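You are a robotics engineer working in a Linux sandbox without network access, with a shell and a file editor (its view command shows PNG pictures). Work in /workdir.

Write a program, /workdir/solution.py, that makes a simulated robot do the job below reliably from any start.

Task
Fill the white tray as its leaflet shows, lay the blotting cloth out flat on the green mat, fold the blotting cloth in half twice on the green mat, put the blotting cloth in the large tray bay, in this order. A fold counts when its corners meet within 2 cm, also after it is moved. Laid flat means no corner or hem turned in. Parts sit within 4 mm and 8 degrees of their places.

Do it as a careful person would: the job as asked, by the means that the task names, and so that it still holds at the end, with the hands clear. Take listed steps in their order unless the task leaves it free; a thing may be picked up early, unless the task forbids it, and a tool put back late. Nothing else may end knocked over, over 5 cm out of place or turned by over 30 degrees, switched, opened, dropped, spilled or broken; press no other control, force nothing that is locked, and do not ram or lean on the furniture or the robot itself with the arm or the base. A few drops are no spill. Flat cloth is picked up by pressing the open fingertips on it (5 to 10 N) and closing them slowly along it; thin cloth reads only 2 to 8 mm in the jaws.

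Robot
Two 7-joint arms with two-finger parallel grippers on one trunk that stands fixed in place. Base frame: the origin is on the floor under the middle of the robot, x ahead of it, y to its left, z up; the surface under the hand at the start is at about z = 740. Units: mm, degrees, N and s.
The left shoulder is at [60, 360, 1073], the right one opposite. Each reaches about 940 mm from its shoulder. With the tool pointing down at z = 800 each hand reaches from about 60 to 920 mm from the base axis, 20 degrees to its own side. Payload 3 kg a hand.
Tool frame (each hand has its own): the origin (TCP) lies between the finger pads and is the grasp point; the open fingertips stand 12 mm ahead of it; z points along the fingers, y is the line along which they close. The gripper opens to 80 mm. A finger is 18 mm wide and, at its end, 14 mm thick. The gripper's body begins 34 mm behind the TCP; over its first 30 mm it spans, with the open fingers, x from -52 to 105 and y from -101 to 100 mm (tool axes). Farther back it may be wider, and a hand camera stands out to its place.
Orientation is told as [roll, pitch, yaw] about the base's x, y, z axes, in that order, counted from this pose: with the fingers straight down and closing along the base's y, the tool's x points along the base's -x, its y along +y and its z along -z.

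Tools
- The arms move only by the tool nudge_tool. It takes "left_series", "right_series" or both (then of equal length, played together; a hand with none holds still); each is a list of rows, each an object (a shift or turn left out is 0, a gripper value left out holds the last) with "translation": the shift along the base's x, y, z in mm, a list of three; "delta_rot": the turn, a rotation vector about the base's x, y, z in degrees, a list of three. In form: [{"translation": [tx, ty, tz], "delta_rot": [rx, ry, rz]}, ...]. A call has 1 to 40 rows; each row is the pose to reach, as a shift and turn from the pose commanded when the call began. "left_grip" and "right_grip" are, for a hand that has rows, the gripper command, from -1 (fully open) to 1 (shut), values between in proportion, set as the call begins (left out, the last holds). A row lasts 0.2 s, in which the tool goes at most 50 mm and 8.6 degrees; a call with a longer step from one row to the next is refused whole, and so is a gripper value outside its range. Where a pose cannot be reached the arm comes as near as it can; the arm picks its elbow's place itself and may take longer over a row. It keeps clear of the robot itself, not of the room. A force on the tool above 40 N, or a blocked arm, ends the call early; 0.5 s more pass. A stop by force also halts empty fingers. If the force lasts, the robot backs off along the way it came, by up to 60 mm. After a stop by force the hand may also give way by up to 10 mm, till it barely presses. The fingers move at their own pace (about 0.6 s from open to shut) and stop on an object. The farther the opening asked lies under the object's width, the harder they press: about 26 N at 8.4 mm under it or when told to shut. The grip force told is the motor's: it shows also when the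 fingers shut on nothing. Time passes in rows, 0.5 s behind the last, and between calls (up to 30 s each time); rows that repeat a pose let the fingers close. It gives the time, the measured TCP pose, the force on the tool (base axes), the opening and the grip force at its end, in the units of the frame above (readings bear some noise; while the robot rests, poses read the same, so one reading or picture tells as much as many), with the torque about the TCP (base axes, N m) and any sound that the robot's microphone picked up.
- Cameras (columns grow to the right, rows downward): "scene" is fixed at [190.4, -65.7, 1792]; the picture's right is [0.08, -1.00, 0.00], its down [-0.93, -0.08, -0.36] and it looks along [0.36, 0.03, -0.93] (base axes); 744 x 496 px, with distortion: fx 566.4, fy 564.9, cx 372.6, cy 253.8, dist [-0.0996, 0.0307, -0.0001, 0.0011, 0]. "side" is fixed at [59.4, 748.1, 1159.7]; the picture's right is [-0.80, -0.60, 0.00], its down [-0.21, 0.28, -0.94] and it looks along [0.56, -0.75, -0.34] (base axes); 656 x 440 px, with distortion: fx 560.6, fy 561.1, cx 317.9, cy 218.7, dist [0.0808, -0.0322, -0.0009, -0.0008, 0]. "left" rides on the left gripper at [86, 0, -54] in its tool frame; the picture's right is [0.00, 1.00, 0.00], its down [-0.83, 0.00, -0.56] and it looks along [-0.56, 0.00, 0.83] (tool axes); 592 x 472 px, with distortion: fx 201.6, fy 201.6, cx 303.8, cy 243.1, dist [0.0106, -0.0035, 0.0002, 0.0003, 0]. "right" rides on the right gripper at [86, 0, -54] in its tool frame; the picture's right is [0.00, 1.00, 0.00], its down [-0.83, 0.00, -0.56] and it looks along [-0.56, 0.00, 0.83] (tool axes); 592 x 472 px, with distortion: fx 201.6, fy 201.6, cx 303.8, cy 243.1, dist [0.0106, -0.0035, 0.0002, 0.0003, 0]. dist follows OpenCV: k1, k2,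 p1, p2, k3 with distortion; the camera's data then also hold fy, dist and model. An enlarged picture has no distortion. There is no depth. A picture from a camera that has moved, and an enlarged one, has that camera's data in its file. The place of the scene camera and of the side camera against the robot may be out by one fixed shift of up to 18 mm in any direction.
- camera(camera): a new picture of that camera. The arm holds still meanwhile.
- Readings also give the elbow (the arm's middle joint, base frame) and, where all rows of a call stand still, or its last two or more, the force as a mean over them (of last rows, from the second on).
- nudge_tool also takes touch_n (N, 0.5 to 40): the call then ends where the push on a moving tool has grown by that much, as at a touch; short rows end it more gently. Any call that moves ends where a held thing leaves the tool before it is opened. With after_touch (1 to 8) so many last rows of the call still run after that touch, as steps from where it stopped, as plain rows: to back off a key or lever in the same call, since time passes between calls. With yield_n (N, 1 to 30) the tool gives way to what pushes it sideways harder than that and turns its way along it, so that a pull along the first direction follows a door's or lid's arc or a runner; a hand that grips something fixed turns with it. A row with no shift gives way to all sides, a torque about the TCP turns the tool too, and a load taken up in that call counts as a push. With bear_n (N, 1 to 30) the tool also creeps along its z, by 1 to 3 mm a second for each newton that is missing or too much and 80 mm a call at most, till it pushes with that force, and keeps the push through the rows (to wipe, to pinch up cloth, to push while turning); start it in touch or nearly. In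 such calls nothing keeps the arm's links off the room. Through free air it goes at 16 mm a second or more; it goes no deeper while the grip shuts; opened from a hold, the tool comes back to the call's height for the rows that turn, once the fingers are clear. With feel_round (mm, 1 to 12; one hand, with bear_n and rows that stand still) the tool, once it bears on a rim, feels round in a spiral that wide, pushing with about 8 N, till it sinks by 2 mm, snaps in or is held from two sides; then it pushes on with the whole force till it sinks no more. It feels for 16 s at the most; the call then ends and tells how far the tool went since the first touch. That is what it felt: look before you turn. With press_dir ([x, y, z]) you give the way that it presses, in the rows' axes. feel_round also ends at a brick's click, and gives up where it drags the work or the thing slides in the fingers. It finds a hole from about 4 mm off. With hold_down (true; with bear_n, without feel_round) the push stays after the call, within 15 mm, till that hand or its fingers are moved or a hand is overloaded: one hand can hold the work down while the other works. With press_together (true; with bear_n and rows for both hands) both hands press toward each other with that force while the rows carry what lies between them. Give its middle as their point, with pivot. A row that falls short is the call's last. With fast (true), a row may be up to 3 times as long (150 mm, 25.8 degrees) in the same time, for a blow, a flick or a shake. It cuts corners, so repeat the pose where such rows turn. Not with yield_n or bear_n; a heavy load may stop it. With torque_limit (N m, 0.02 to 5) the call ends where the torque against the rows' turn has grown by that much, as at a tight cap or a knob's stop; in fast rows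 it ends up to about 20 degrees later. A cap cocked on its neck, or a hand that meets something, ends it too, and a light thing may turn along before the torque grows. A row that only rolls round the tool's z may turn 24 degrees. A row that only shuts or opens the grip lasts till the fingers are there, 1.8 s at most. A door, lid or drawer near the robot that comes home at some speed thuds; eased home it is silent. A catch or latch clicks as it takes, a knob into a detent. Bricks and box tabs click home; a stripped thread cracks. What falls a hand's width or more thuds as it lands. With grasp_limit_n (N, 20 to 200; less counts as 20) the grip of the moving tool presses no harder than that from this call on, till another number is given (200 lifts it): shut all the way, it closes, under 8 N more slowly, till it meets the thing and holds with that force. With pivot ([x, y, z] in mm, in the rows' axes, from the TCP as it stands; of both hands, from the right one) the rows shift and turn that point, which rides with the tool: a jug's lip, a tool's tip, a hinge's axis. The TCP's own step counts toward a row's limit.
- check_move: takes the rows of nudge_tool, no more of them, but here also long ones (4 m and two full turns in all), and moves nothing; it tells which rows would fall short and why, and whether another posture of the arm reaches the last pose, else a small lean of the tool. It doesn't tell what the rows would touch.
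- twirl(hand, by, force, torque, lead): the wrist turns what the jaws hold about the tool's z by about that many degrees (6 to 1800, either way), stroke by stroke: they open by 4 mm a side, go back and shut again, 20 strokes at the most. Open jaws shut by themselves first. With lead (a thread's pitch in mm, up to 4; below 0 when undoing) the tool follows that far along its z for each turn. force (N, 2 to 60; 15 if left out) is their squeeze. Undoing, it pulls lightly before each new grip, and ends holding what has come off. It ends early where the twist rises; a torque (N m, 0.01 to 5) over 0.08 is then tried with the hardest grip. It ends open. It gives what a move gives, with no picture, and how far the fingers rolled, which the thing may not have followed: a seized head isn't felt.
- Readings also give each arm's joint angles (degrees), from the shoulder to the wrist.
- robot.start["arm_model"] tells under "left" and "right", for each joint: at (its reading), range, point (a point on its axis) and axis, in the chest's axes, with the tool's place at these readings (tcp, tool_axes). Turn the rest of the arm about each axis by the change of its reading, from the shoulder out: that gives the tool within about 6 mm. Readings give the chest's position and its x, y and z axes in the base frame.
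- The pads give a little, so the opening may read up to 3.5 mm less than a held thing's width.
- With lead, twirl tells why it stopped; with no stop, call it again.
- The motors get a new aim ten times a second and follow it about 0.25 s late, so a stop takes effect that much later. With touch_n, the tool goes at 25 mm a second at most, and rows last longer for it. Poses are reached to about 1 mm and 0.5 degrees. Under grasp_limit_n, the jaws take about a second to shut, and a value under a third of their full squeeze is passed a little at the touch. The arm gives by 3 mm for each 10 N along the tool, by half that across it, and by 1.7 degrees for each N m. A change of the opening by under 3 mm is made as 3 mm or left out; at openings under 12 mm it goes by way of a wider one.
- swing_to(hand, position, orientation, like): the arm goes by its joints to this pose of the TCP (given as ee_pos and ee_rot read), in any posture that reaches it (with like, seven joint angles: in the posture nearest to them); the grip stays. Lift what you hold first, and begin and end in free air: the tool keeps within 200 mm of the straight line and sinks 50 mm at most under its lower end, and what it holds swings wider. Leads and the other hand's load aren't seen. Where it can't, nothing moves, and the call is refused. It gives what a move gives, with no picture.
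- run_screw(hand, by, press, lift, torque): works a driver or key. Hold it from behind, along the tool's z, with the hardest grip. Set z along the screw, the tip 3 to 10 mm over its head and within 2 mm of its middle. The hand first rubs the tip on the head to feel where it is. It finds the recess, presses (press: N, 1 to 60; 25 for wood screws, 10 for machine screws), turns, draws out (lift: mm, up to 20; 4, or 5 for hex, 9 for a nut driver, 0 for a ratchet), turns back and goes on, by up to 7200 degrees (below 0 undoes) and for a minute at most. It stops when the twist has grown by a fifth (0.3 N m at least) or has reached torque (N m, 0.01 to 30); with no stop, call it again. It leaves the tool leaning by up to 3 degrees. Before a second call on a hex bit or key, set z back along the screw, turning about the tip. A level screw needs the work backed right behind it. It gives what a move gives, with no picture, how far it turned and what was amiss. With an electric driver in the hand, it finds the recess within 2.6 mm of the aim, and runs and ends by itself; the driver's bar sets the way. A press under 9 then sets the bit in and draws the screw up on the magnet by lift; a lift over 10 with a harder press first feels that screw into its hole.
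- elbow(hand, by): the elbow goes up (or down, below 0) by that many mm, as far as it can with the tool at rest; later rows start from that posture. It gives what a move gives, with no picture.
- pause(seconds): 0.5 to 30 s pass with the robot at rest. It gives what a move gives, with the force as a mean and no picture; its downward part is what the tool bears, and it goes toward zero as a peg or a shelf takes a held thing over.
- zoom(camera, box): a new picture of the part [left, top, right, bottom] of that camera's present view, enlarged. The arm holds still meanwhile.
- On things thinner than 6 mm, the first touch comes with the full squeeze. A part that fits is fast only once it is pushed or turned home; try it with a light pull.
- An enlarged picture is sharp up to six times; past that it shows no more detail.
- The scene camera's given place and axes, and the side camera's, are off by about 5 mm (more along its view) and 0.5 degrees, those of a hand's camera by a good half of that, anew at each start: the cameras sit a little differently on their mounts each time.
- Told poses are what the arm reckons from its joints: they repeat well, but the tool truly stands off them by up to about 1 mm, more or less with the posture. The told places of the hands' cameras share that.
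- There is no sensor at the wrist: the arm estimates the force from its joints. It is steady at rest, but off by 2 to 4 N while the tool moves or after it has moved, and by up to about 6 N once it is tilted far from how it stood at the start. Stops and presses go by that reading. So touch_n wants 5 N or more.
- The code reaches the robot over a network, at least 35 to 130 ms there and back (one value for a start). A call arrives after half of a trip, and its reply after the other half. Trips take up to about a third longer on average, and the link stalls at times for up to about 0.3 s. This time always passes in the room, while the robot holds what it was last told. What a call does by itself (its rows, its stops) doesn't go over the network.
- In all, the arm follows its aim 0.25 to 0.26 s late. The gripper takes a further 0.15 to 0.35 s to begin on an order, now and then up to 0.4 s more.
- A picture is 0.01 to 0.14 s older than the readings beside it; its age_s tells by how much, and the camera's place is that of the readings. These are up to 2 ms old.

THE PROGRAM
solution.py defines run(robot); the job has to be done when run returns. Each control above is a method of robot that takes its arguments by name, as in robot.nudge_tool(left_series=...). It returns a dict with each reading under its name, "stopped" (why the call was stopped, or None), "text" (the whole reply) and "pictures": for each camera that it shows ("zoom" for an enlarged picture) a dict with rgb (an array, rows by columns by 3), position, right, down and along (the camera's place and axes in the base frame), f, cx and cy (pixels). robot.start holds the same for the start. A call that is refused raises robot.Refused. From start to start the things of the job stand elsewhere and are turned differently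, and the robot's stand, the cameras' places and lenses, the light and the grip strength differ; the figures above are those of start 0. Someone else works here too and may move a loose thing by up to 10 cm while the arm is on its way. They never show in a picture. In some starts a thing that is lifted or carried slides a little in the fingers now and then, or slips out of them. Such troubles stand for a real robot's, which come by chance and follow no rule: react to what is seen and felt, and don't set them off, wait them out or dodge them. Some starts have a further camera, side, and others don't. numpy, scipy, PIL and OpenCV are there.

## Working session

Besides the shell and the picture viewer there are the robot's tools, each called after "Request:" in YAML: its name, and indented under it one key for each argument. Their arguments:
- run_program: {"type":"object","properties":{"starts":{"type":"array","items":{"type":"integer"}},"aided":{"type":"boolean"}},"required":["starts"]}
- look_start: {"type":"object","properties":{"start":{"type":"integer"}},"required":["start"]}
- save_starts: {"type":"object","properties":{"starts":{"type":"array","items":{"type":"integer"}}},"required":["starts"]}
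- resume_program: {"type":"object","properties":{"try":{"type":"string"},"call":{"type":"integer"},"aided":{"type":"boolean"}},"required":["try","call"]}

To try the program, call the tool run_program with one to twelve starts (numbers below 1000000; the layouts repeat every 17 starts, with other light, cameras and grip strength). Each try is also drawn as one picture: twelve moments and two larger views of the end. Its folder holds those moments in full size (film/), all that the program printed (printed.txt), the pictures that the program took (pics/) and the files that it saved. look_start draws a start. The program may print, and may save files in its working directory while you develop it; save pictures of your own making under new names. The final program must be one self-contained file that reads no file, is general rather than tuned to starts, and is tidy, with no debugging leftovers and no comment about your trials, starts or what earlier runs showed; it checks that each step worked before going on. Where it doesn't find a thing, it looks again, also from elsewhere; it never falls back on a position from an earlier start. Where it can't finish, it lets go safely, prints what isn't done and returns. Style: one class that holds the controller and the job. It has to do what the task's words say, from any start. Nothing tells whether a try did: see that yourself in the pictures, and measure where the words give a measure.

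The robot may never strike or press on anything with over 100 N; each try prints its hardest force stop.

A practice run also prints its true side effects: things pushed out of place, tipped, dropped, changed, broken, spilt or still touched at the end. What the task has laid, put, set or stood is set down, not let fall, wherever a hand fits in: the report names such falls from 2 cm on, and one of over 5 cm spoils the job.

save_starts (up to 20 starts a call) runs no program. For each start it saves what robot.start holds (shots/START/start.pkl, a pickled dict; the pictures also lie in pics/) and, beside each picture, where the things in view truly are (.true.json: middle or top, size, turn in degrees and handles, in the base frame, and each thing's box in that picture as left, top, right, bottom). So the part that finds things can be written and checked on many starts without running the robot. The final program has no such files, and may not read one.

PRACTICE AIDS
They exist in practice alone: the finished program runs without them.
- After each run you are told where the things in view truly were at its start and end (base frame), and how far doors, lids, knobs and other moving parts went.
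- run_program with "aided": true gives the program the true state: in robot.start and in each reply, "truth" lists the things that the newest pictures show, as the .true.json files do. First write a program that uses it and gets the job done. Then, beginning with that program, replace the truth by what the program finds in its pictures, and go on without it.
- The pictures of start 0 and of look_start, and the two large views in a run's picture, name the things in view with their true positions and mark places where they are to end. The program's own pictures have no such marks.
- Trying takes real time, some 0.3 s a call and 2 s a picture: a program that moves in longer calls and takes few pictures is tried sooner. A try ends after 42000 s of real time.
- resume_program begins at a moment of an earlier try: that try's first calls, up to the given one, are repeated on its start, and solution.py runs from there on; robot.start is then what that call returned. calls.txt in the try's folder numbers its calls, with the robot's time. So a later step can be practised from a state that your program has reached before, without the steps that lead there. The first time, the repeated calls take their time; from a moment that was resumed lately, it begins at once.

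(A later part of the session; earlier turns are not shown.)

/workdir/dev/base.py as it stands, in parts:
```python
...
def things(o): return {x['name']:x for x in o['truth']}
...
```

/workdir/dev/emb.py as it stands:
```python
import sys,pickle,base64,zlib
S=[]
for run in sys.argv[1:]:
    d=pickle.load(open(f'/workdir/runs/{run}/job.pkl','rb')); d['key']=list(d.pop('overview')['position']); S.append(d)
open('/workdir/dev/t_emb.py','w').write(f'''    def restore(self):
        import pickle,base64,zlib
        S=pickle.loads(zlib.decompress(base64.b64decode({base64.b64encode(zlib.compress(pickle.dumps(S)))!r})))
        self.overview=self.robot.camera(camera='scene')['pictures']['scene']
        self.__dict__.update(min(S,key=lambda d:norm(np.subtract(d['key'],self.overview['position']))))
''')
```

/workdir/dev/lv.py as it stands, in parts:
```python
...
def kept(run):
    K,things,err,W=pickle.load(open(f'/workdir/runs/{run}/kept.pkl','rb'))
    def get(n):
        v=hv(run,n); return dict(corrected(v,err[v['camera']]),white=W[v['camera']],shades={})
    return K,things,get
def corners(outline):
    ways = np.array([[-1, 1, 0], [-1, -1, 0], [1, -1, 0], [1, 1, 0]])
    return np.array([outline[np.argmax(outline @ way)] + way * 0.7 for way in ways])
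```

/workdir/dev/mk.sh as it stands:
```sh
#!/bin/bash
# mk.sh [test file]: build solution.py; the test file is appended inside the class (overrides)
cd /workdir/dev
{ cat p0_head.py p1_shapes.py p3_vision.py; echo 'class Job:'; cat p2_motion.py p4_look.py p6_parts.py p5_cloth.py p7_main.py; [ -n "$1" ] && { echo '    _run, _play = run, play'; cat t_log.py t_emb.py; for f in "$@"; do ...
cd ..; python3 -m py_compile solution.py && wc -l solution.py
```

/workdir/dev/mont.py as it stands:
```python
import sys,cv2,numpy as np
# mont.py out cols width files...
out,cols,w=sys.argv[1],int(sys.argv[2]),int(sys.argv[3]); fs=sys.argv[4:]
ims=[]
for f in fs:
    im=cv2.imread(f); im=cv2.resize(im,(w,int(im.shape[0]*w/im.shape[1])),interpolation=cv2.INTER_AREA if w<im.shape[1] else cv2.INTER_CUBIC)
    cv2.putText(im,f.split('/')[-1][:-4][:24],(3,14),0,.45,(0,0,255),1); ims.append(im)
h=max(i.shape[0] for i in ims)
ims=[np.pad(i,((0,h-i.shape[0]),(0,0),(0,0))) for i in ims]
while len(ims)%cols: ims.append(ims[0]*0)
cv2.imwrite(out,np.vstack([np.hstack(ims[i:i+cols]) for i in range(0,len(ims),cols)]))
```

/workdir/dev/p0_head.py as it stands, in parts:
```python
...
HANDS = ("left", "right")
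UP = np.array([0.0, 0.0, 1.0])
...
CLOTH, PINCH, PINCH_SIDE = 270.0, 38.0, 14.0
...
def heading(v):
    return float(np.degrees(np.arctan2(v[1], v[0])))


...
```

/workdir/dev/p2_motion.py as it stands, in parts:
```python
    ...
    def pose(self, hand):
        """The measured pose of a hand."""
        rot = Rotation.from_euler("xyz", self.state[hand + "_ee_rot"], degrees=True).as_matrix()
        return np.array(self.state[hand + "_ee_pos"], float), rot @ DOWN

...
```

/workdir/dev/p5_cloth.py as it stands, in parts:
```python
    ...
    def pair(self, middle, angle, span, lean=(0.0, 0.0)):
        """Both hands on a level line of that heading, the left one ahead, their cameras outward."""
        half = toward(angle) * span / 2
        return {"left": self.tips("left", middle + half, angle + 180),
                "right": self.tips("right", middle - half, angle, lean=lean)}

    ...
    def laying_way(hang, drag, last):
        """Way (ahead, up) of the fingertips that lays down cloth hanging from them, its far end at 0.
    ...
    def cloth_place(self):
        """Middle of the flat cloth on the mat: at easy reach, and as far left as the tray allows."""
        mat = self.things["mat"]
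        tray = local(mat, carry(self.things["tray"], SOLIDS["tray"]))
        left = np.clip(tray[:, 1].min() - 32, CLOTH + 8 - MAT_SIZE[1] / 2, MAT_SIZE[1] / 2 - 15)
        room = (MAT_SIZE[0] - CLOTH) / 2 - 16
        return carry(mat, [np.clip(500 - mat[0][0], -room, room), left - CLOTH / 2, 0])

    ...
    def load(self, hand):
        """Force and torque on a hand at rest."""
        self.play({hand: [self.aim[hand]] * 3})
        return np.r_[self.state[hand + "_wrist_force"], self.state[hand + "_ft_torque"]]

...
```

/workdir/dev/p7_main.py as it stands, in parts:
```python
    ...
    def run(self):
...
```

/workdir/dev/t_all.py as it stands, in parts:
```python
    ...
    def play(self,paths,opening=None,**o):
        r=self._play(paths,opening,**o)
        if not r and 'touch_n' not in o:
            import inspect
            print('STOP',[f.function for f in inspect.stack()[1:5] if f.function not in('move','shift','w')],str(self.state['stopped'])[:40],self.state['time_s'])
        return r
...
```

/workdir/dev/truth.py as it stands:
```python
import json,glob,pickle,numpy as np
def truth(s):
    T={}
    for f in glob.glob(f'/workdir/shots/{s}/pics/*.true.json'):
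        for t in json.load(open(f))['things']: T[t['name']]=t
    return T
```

```bash
cd /workdir; f(){ ls runs/048_start$1/pics/*.png | awk -F/ -v a=$2 -v b=$3 '{n=substr($NF,1,3)+0; if(n>=a&&n<=b) printf "%s ", $NF}'; echo; }; f 34 115 135; f 44 125 160; f 50 140 160; f 48 148 175; ls runs/048_start44/film runs/048_start50/film | tr '\n' ' '
```

```text
115_zoom.png 116_zoom.png 117_zoom.png 118_zoom.png 122_right.png 133_zoom.png 134_zoom.png 135_zoom.png 
127_zoom.png 128_zoom.png 129_zoom.png 130_zoom.png 134_right.png 135_left.png 145_zoom.png 148_zoom.png 149_zoom.png 150_zoom.png 151_zoom.png 152_scene.png 155_right.png 156_left.png 
141_zoom.png 142_zoom.png 143_zoom.png 144_zoom.png 148_right.png 149_left.png 
153_right.png 163_zoom.png 164_zoom.png 166_zoom.png 167_zoom.png 172_zoom.png 173_zoom.png 174_zoom.png 175_zoom.png 
runs/048_start44/film: 00_0s.png 01_46s.png 02_87s.png 03_113s.png 04_145s.png 05_207s.png 06_264s.png 07_348s.png 08_447s.png 09_503s.png 10_562s.png 11_580s.png  runs/048_start50/film: 00_0s.png 01_43s.png 02_85s.png 03_151s.png 04_208s.png 05_278s.png 06_389s.png 07_524s.png 08_653s.png 09_755s.png 10_866s.png 11_879s.png 
```

```bash
cd /workdir; R=runs/048_start; ls ${R}48/pics/*.png | awk -F/ '{n=substr($NF,1,3)+0; if(n>=175&&n<=215) printf "%s ", $NF}'; python3 dev/mont.py /tmp/m.png 4 480 ${R}34/film/06_226s.png ${R}44/pics/134_right.png ${R}44/pics/135_left.png ${R}44/film/06_264s.png ${R}50/pics/148_right.png ${R}50/pics/149_left.png ${R}50/film/05_278s.png ${R}48/film/05*.png; cat > /tmp/a.py <<'E'
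exec(open('/workdir/dev/lv.py').read())
np.set_printoptions(suppress=True,precision=0,linewidth=200)
for s,n in ((34,3),(44,4),(48,2),(50,2)):
    K,th,_,_=pickle.load(open(f'/workdir/runs/048_start{s}/kept.pkl','rb'))
    print(s,'mat',th['mat'][0])
    for k in K[:n]: print(' ',k[0],corners(k[1])[:,:2].round().tolist(),k[2]['own_corners'])
E
python3 /tmp/a.py
```

```text
175_zoom.png 179_right.png 180_left.png 199_zoom.png 200_scene.png 203_right.png 204_left.png 34 mat [ 556. -256.  740.]
  0 [[438.0, -141.0], [441.0, -412.0], [610.0, -410.0], [581.0, -140.0]] [[470.0, -404.0, 741.0], [608.0, -410.0, 741.0], [581.0, -140.0, 742.0], [463.0, -142.0, 741.0]]
  0 [[470.0, -129.0], [441.0, -397.0], [600.0, -414.0], [602.0, -140.0]] [[468.0, -388.0, 741.0], [599.0, -414.0, 741.0], [586.0, -136.0, 742.0], [494.0, -149.0, 741.0]]
  0 [[476.0, -114.0], [427.0, -378.0], [621.0, -417.0], [648.0, -142.0]] [[426.0, -377.0, 741.0], [619.0, -418.0, 741.0], [634.0, -144.0, 748.0], [476.0, -113.0, 741.0]]
44 mat [ 555. -354.  740.]
  0 [[381.0, 273.0], [393.0, 94.0], [656.0, 99.0], [655.0, 236.0]] [[365.0, 207.0, 741.0], [392.0, 93.0, 741.0], [657.0, 99.0, 741.0], [605.0, 123.0, 751.0]]
  0 [[370.0, 256.0], [388.0, 83.0], [660.0, 102.0], [644.0, 236.0]] [[356.0, 189.0, 741.0], [387.0, 82.0, 741.0], [661.0, 102.0, 741.0], [603.0, 117.0, 745.0]]
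  0 [[359.0, 245.0], [391.0, 67.0], [660.0, 115.0], [632.0, 243.0]] [[349.0, 177.0, 741.0], [392.0, 63.0, 741.0], [661.0, 113.0, 741.0], [600.0, 122.0, 745.0]]
  1 [[376.0, -201.0], [377.0, -465.0], [648.0, -471.0], [644.0, -193.0]] [[378.0, -466.0, 741.0], [649.0, -472.0, 741.0], [644.0, -193.0, 741.0], [375.0, -203.0, 742.0]]
48 mat [ 554. -354.  740.]
  0 [[375.0, -181.0], [386.0, -444.0], [659.0, -433.0], [623.0, -169.0]] [[388.0, -446.0, 741.0], [661.0, -432.0, 741.0], [603.0, -169.0, 741.0], [374.0, -184.0, 747.0]]
  0 [[440.0, -145.0], [435.0, -416.0], [590.0, -438.0], [601.0, -158.0]] [[473.0, -414.0, 741.0], [590.0, -436.0, 747.0], [575.0, -167.0, 746.0], [465.0, -150.0, 741.0]]
50 mat [ 554. -204.  740.]
  1 [[379.0, -131.0], [378.0, -389.0], [647.0, -398.0], [648.0, -120.0]] [[379.0, -392.0, 741.0], [649.0, -399.0, 741.0], [648.0, -120.0, 741.0], [379.0, -133.0, 749.0]]
  0 [[380.0, -135.0], [386.0, -398.0], [628.0, -405.0], [646.0, -129.0]] [[388.0, -400.0, 741.0], [630.0, -407.0, 741.0], [646.0, -129.0, 741.0], [379.0, -136.0, 749.0]]
```

View /tmp/m.png

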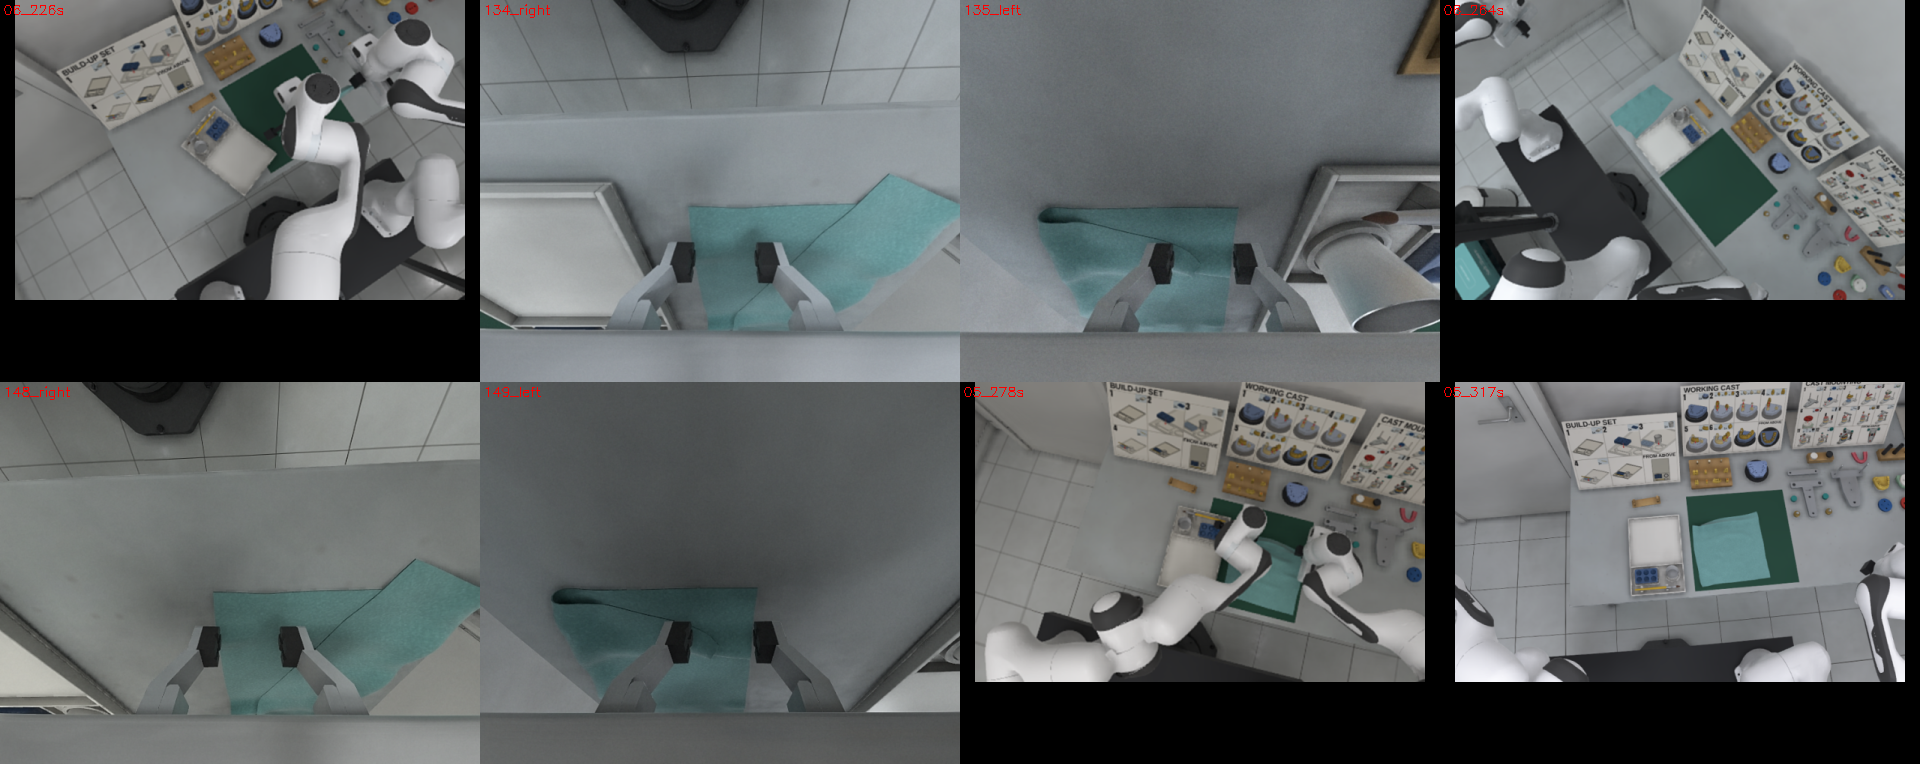

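```bash
cd /workdir; R=runs/048_start; ls ${R}50/pics/*.png | awk -F/ '{n=substr($NF,1,3)+0; if(n>=160&&n<=225) printf "%s ", $NF}'; python3 - <<'E'
import glob,subprocess
R='/workdir/runs/048_start'
def after(s,n,kind,k=0): return [f for f in sorted(glob.glob(f'{R}{s}/pics/*_{kind}.png')) if int(f.split('/')[-1][:3])>=n][k]
subprocess.run(['python3','dev/mont.py','/tmp/m.png','3','620',after(48,199,'zoom'),after(48,204,'left'),after(50,160,'zoom'),after(50,165,'right'),after(50,165,'left'),after(50,190,'zoom')])
E
```

```text
169_zoom.png 170_scene.png 173_right.png 174_left.png 184_zoom.png 185_scene.png 188_right.png 189_left.png 208_zoom.png 209_scene.png 212_right.png 213_left.png 
```

View /tmp/m.png

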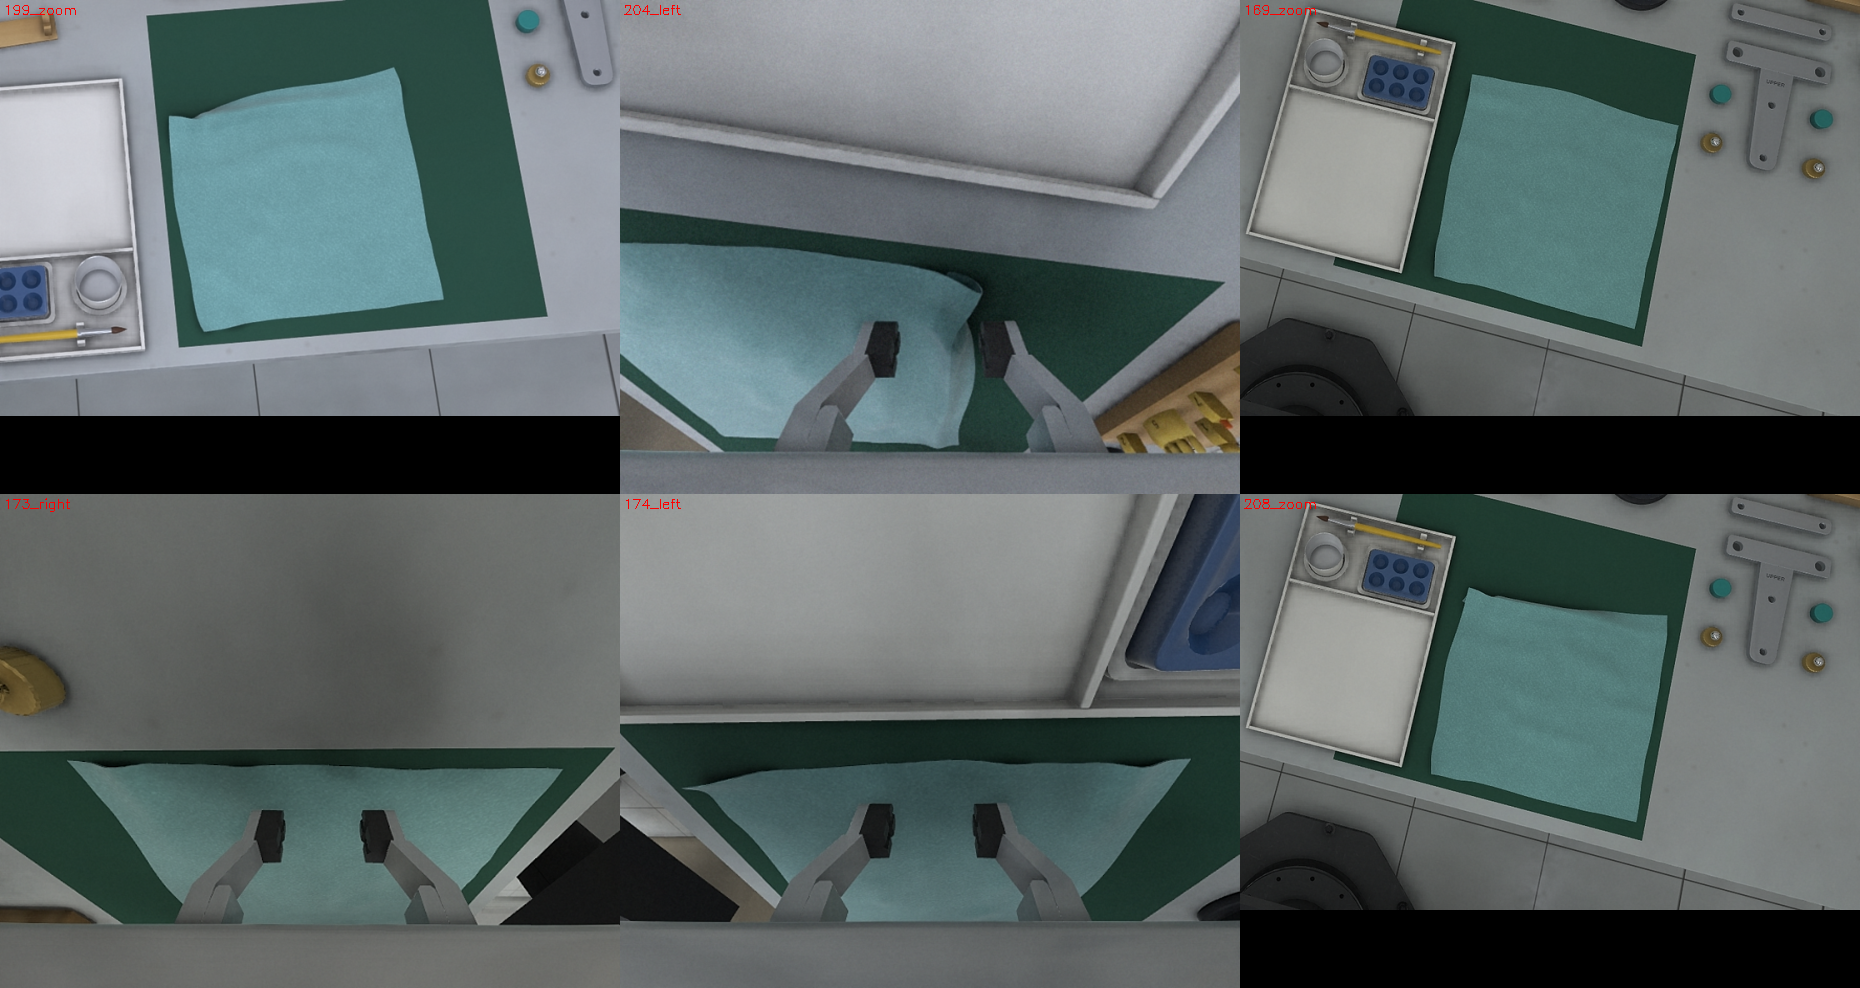

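```bash
cd /workdir
python3 dev/emb.py 048_start34; cat > dev/t_r3.py <<'E'
    def run(self):
        np.set_printoptions(suppress=True,precision=0,linewidth=200)
        self.restore()
        def show(tag):
            for h in HANDS: print(tag,h,self.pose(h)[0],np.array(self.state[h+'_joint angles']),np.array(self.state[h+'_elbow']))
        show('a')
        hang, span = CLOTH - PINCH - 5, CLOTH - 2 * PINCH_SIDE + 2
        ahead, beside = self.things["mat"][1].T[:2]
        square, touch = heading(beside), self.cloth_place() - ahead * CLOTH / 2
        way = [touch + ahead * s + UP * z for s, z in self.laying_way(hang, min(100.0, touch[0] - 290), 11)]
        steps=[self.pair(point, square, span) for point in way]
        r=self.play({h: [step[h] for step in steps] for h in HANDS})
        print(r,self.state['text'][:500]); show('b')
        for h in HANDS:
            self.state=self.robot.elbow(hand=h,by=400); print(self.state['text'][:150])
        show('c')
E
bash dev/mk.sh dev/t_r3.py; cat dev/kin.py | head -45
```

```text
1491 solution.py
import numpy as np,pickle
from scipy.spatial.transform import Rotation as Ro
M=pickle.load(open('/workdir/shots/0/start.pkl','rb'))['arm_model']
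def frames(h,q):
    m=M[h]; T=np.eye(4); T[:3,3]=[0,0,1073.]; P=[];A=[]
    for i in range(7):
        a=np.array(m['axis'][i]);a/=np.linalg.norm(a);p=np.array(m['point'][i])
        P.append(T[:3,:3]@p+T[:3,3]);A.append(T[:3,:3]@a)
        R=Ro.from_rotvec(a*np.radians(q[i]-m['at'][i])).as_matrix(); S=np.eye(4);S[:3,:3]=R;S[:3,3]=p-R@p;T=T@S
    return np.array(P),np.array(A),T[:3,:3]@np.array(m['tcp'])+T[:3,3],T[:3,:3]@np.array(m['tool_axes']).T
def caps(h,q):
    P,A,t,R=frames(h,q)
    sh,el,wr=P[1],P[3],P[5]
    up=-A[2]; fore=-A[4]; side=A[5]; z=R[:,2]
    if fore@(wr-el)<0: fore=-fore
    C=[(sh-[0,0,333],sh-[0,0,50],60),(sh-60*A[1],sh+60*A[1],60),(sh+up*96,sh+up*246,60),(el-60*A[3],el+60*A[3],60),
       (wr-fore*310,wr-fore*210,60),(wr-fore*200+SIDE*80*side,wr-fore*60+SIDE*80*side,30),(wr-SIDE*10*side,wr+SIDE*70*side,50),
       (t-z*(207+60),t-z*127,44),(t-z*70-R[:,1]*65,t-z*70+R[:,1]*65,38),(t-z*68,t-z*68+R[:,0]*90,22)]
    return C
SIDE=1
def seg(a,b,c,d):
    s=np.linspace(0,1,13)[:,None];p=a+(b-a)*s;u=d-c
    k=np.clip((p-c)@u/(u@u),0,1)[:,None];return np.linalg.norm(p-c-k*u,axis=1).min()
def gap(ql,qr):
    L,R=caps('left',ql),caps('right',qr)
    return min((seg(a,b,c,d)-r-s,i,j) for i,(a,b,r) in enumerate(L) for j,(c,d,s) in enumerate(R))
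from scipy.optimize import least_squares
def ik(h,pose,q0=None):
    az=np.degrees(np.arctan2(pose[0][1]-(360 if h=='left' else -360),pose[0][0]-60)); sg=-1 if M[h]['axis'][0][2]<0 else 1
    def full(x): return np.r_[x[:2],0,x[2:]]
    def f(x):
        _,_,t,R=frames(h,full(x)); return np.r_[t-pose[0],300*Ro.from_matrix(R@pose[1].T).as_rotvec()]
    if q0 is None:
        best=None
        for j7 in (-120,0,120):
            r=least_squares(f,[sg*az,30,110,0,40,j7],method='lm',max_nfev=300)
            if best is None or r.cost<best.cost-1e-3: best=r
            if r.cost<1e-2 and r.x[2]>0: break
        r=best
    else: r=least_squares(f,np.delete(q0,2),method='lm',max_nfev=200)
    return full(r.x),np.sqrt(2*r.cost)
```

Request:
resume_program:
  try: "048_start34"
  call: 124
  aided: true

```text
start 34: the program ran to its end; ended at 232 s after 4 calls; force stops 0; side effects: bu cloth is still touched; picture: runs/049_start34/film.png
truly, at the start (base frame, mm): build-up tray middle [523.0, 42.0, 752.0], turned 110.0 degrees; welled mixing plate middle [729.0, 245.0, 747.0], turned 1.0 degrees; rinsing cup middle [709.0, 353.0, 765.0], turned -118.0 degrees; build-up brush middle [740.0, 14.0, 763.0], turned -89.0 degrees; blotting cloth middle [522.0, 296.0, 742.0], its own corners [[376.0, 334.0, 741.0], [398.0, 206.0, 741.0], [655.0, 199.0, 741.0], [606.0, 227.0, 752.0]], 59% lying open; green mat top [555.0, -255.0, 740.0], turned -90.0 degrees; large tray bay top [472.0, 24.0, 744.0], turned 110.0 degrees; wooden brush rest middle [739.0, 27.0, 752.0], turned -89.0 degrees; premolar section middle [800.0, -102.0, 762.0], turned -90.0 degrees; premolar die middle [800.0, -144.0, 760.0], turned -90.0 degrees; incisor section middle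 [801.0, -186.0, 763.0], turned -90.0 degrees; molar die middle [800.0, -228.0, 760.0], turned -90.0 degrees; double molar section middle [845.0, -102.0, 762.0], turned -90.0 degrees; canine die middle [845.0, -144.0, 760.0], turned -90.0 degrees
truly, at the end (base frame, mm): build-up tray middle [521.0, 36.0, 752.0], turned 111.0 degrees; welled mixing plate middle [614.0, 29.0, 751.0], turned -69.0 degrees; rinsing cup middle [579.0, 121.0, 769.0], turned -119.0 degrees; build-up brush middle [647.0, 84.0, 763.0], turned 111.0 degrees; blotting cloth middle [511.0, -278.0, 743.0], its own corners [[380.0, -414.0, 741.0], [619.0, -414.0, 741.0], [607.0, -141.0, 740.0], [377.0, -151.0, 747.0]], 88% lying open; green mat top [555.0, -255.0, 740.0], turned -90.0 degrees; large tray bay top [471.0, 18.0, 744.0], turned 111.0 degrees; ball nut middle [635.0, -493.0, 752.0], turned -90.0 degrees; joint cover middle [702.0, -493.0, 747.0], turned -90.0 degrees; premolar die middle [800.0, -144.0, 760.0], turned -90.0 degrees; upper articulator frame middle [698.0, -560.0, 745.0], turned -90.0 degrees; incisor section middle [801.0, -186.0, 763.0], turned -90.0 degrees; premolar section middle [800.0, -102.0, 762.0], turned -90.0 degrees; molar die middle [800.0, -228.0, 760.0], turned -90.0 degrees; wooden brush rest middle [739.0, 27.0, 752.0], turned -88.0 degrees; ball nut middle [635.0, -627.0, 752.0], turned -90.0 degrees
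a left [ 269. -159. 1071.] [-76.  -2. 143. 116.   2.  62. -23.] [  88.  271. 1386.]
a right [ 270. -403. 1071.] [ -23.  -70.    9.  169.    9.   81. -111.] [-182. -245. 1259.]
True time_s: 228.7
left_ee_pos: [608.4, -157.4, 764.2]
left_ee_rot: [0.2, 0.0, -89.6]
left_wrist_force: [0.3, 0.0, 2.3]
left_ft_torque: [-0.08, 0.11, -0.12]
left_width: 2.0
left_finger_force: 22.8
left_joint angles: [-113.8, -68.6, 143.9, 66.1, 40.5, 57.1, -63.1]
left_elbow: [233.0, 87.8, 1126.0]
right_ee_pos: [608.3, -402.1, 762.7]
right_ee_rot: [0.0, 0.2, 90.5]
right_wrist_force: [1.2, 0.9, -0.3]
right_ft_torque: [-0.04, 0.28, -0.11]
right_width: 2.4
right_finger_force: 5.7
right_joint angles: [114
b left [ 608. -157.  764.] [-114.  -69.  144.   66.   40.   57.  -63.] [ 233.   88. 1126.]
b right [ 608. -402.  763.] [ 114.  -62. -120.  119.  -75.   53.  -50.] [ 247. -602. 1187.]
time_s: 230.0
left_ee_pos: [608.3, -157.6, 764.3]
left_ee_rot: [0.2, 0.1, -89.6]
left_wrist_force: [-0.3, 0.1, 2.4]
left_ft_torque: [0.0, -0.05, 0.03]
time_s: 231.7
left_ee_pos: [608.2, -157.6, 764.3]
left_ee_rot: [0.2, 0.1, -89.6]
left_wrist_force: [-1.3, -0.6, 2.6]
left_ft_torque: [-0.05, -0.09, -0
c left [ 608. -158.  764.] [-122.  -64.  157.   67.   26.   53.  -57.] [ 254.  106. 1141.]
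c right [ 609. -402.  763.] [ 147.  -37. -154.  123.  -35.   27.  -71.] [ 288. -467. 1281.]
```

```bash
cd /workdir
cat dev/offp.py dev/offv.py | head -50; python3 - <<'E'
import pickle,numpy as np
L=pickle.load(open('/workdir/dev/layouts.pkl','rb'))
print(type(L),L[0].keys() if isinstance(L[0],dict) else L[0])
for i in range(17):
    t=L[i]; print(i,{k:(np.round(v[0][:2]).astype(int).tolist()) for k,v in t.items() if k in('mat','tray')} if isinstance(t,dict) else '')
E
```

```text
import sys,pickle,time,numpy as np
sys.path.insert(0,'/workdir/dev')
r=lambda n:open('/workdir/dev/'+n).read()
exec(r('p0_head.py')+r('p1_shapes.py')+r('p3_vision.py')+'class Job:\n'+r('p2_motion.py')+r('p4_look.py')+r('p5_cloth.py')+r('p6_parts.py'))
J=Job(); J.shoulder={"left":np.array([60,360,1073.]),"right":np.array([60,-360,1073.])}
L=pickle.load(open('/workdir/dev/layouts.pkl','rb')); np.set_printoptions(precision=0,suppress=True)
import sys,pickle,time,numpy as np
sys.path.insert(0,'/workdir/dev')
r=lambda n:open('/workdir/dev/'+n).read()
exec(r('p0_head.py')+r('p1_shapes.py')+r('p3_vision.py'))
from truth import truth
from base import rot_of
NAMES={'tray':'build-up tray','plate':'welled mixing plate','cup':'rinsing cup','brush':'build-up brush','rest':'wooden brush rest','leaflet':'build-up tray leaflet'}
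SURVEY=(1,2,3,5,6,7,8,9,10,13,15,16)
def mkview(d,hand=None,white=(1,1,1)):
    c=d['pic']; axes=np.c_[c['right'],c['down'],c['along']]
    v=dict(rgb=c['rgb'].astype('f4'),told=(np.array(c['position']),axes),mount=np.eye(3),lens=c.get('dist') if c.get('dist') is not None else np.zeros(5),
      focal=np.array([c['f'],c.get('fy') or c['f']]),centre=np.array([c['cx'],c['cy']]),white=np.array(white),hidden=np.zeros(c['rgb'].shape[:2],bool),camera=hand or 'scene',shades={})
    v=corrected(v,np.zeros(6))
    if hand:
        s=d['state']; P=np.array(s[hand+'_ee_pos']),rot_of(s[hand+'_ee_rot']); v['mount']=P[1]; m=np.zeros(c['rgb'].shape[:2],'u1')
        B=gripper_boxes(s[hand+'_width'])
        for sg in(1,-1):
            pts=np.array([[x,y*sg,z] for lo,hi in B[:3] for x in(lo[0],hi[0]) for y in(lo[1],hi[1]) for z in(lo[2],hi[2])])
            cv2.fillConvexPoly(m,cv2.convexHull(project(v,carry(P,pts)).astype('i4')),1)
        m[425:]=1; v['hidden']=m>0
    return v
def draw(v,items,name='rgb'):
    im=v['rgb'][:,:,::-1].astype('u1').copy()
    for t,p in items:
        for u in project(v,carry(p,edges_seen(v,t,p)[:,:3])): cv2.circle(im,tuple((u.clip(-2000,2000)*16).astype(int).tolist()),10,(0,0,255),-1,cv2.LINE_AA,4)
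    return im
def load(s):
    D=pickle.load(open(f'/workdir/runs/005_start{s}/survey.pkl','rb')); err,P=pickle.load(open(f'/tmp/cal{s}_6.pkl','rb')); V={}; W={}
    for n in ['scene','l0','r0']+list(D):
        v=mkview(D[n],{'l':'left','r':'right'}.get(n[0])); v=corrected(v,err[v['camera']])
        if v['camera'] not in W: W[v['camera']]=np.median(sample(v['rgb'],project(v,carry(P['tray'],rectangle(100,100,4,BAY)[:,:3]))[None])[0],axis=0)*[.79,.815,.835]
        v['white']=W[v['camera']]; V[n]=v
    T=truth(s)
    for d in D.values():
        tr=d['truth']; T.update(tr if isinstance(tr,dict) else {t['name']:t for t in tr})
    return V,P,TTraceback (most recent call last):
  File "<stdin>", line 3, in <module>
KeyError: 0
```

```bash
cd /workdir; cat dev/truth.py; python3 - <<'E'
import pickle,numpy as np,sys
sys.path.insert(0,'dev')
from truth import truth
L=pickle.load(open('/workdir/dev/layouts.pkl','rb'))
print(list(L), list(L[1]))
for i in range(17):
    T=truth(i); m=T['green mat']; t=T['build-up tray']; c=T['blotting cloth']
    print(i,(m.get('centre') or m.get('top'))[:2],t['centre'][:2],t['yaw'],[p[:2] for p in c['own_corners'][1:3]])
E
```

```text
import json,glob,pickle,numpy as np
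def truth(s):
    T={}
    for f in glob.glob(f'/workdir/shots/{s}/pics/*.true.json'):
        for t in json.load(open(f))['things']: T[t['name']]=t
    return T
[1, 2, 3, 5, 6, 7, 8, 9, 10, 13, 15, 16] [{'tray': (array([572., -49., 740.]), array([[-0.92050485,  0.39073113,  0.        ],
       [-0.39073113, -0.92050485,  0.        ],
       [ 0.        ,  0.        ,  1.        ]])), 'plate': (array([748., 207., 740.]), array([[ 0.05233596,  0.99862953,  0.        ],
       [-0.99862953,  0.05233596,  0.        ],
       [ 0.        ,  0.        ,  1.        ]])), 'cup': (array([746., 304., 740.]), array([[ 0.08715574, -0.9961947 ,  0.        ],
       [ 0.9961947 ,  0.08715574,  0.        ],
       [ 0.        ,  0.        ,  1.        ]])), 'brush': (array([816., 158., 744.]), array([[ 0.12186934, -0.99254615,  0.        ],
       [ 0.99254615,  0.12186934,  0.        ],
       [ 0.        ,  0.        ,  1.        ]])), 'rest': (array([781.,  74., 740.]), array([[-0.190809  ,  0.98162718,  0.        ],
       [-0.98162718, -0.190809  ,  0.        ],
       [ 0.        ,  0.        ,  1.        ]])), 'leaflet': (array([855.88001256, 123.32051463, 740.00000375]), array([[ 9.99991324e-01, -4.16556661e-03, -7.03282524e-09],
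       [ 4.16556661e-03,  9.99991324e-01, -2.92959561e-11],
       [ 7.03288626e-09,  0.00000000e+00,  1.00000000e+00]])), 'mat': (array([ 605., -305.,  740.]), array([[1., 0., 0.],
       [0., 1., 0.],
       [0., 0., 1.]]))}, {'name': 'build-up brush', 'centre': [816.0, 158.0, 744.0], 'size': [170.0, 9.0, 9.0], 'yaw': 83.0, 'tilt': 8, 'foot_top_z': [738.0, 751.0]}]
0 [555.0, -255.0] [523.0, 42.0] 110.0 [[398.0, 206.0], [655.0, 198.0]]
1 [605.0, -305.0] [572.0, -49.0] -157.0 [[450.0, 156.0], [707.0, 168.0]]
2 [605.0, -305.0] [582.0, -47.0] 15.0 [[448.0, 156.0], [705.0, 148.0]]
3 [455.0, -355.0] [418.0, -139.0] 174.0 [[279.0, 105.0], [535.0, 93.0]]
4 [605.0, -255.0] [592.0, 47.0] -88.0 [[449.0, 201.0], [706.0, 215.0]]
5 [555.0, -255.0] [523.0, -11.0] 85.0 [[398.0, 206.0], [655.0, 198.0]]
6 [605.0, -205.0] [590.0, 57.0] -89.0 [[448.0, 271.0], [704.0, 251.0]]
7 [605.0, -355.0] [591.0, -134.0] -156.0 [[431.0, 101.0], [688.0, 95.0]]
8 [555.0, -255.0] [520.0, 41.0] -91.0 [[378.0, 204.0], [635.0, 204.0]]
9 [605.0, -305.0] [577.0, -73.0] -14.0 [[428.0, 179.0], [682.0, 142.0]]
10 [555.0, -355.0] [529.0, -44.0] 89.0 [[398.0, 106.0], [655.0, 98.0]]
11 [605.0, -255.0] [600.0, 23.0] -5.0 [[448.0, 206.0], [705.0, 199.0]]
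12 [555.0, -205.0] [508.0, 62.0] 163.0 [[371.0, 277.0], [625.0, 253.0]]
13 [505.0, -205.0] [472.0, 48.0] 28.0 [[354.0, 270.0], [610.0, 251.0]]
14 [555.0, -355.0] [515.0, -18.0] -90.0 [[417.0, 114.0], [672.0, 116.0]]
15 [555.0, -405.0] [574.0, -115.0] 2.0 [[377.0, 74.0], [633.0, 59.0]]
16 [555.0, -205.0] [527.0, 12.0] 91.0 [[411.0, 271.0], [668.0, 263.0]]
```

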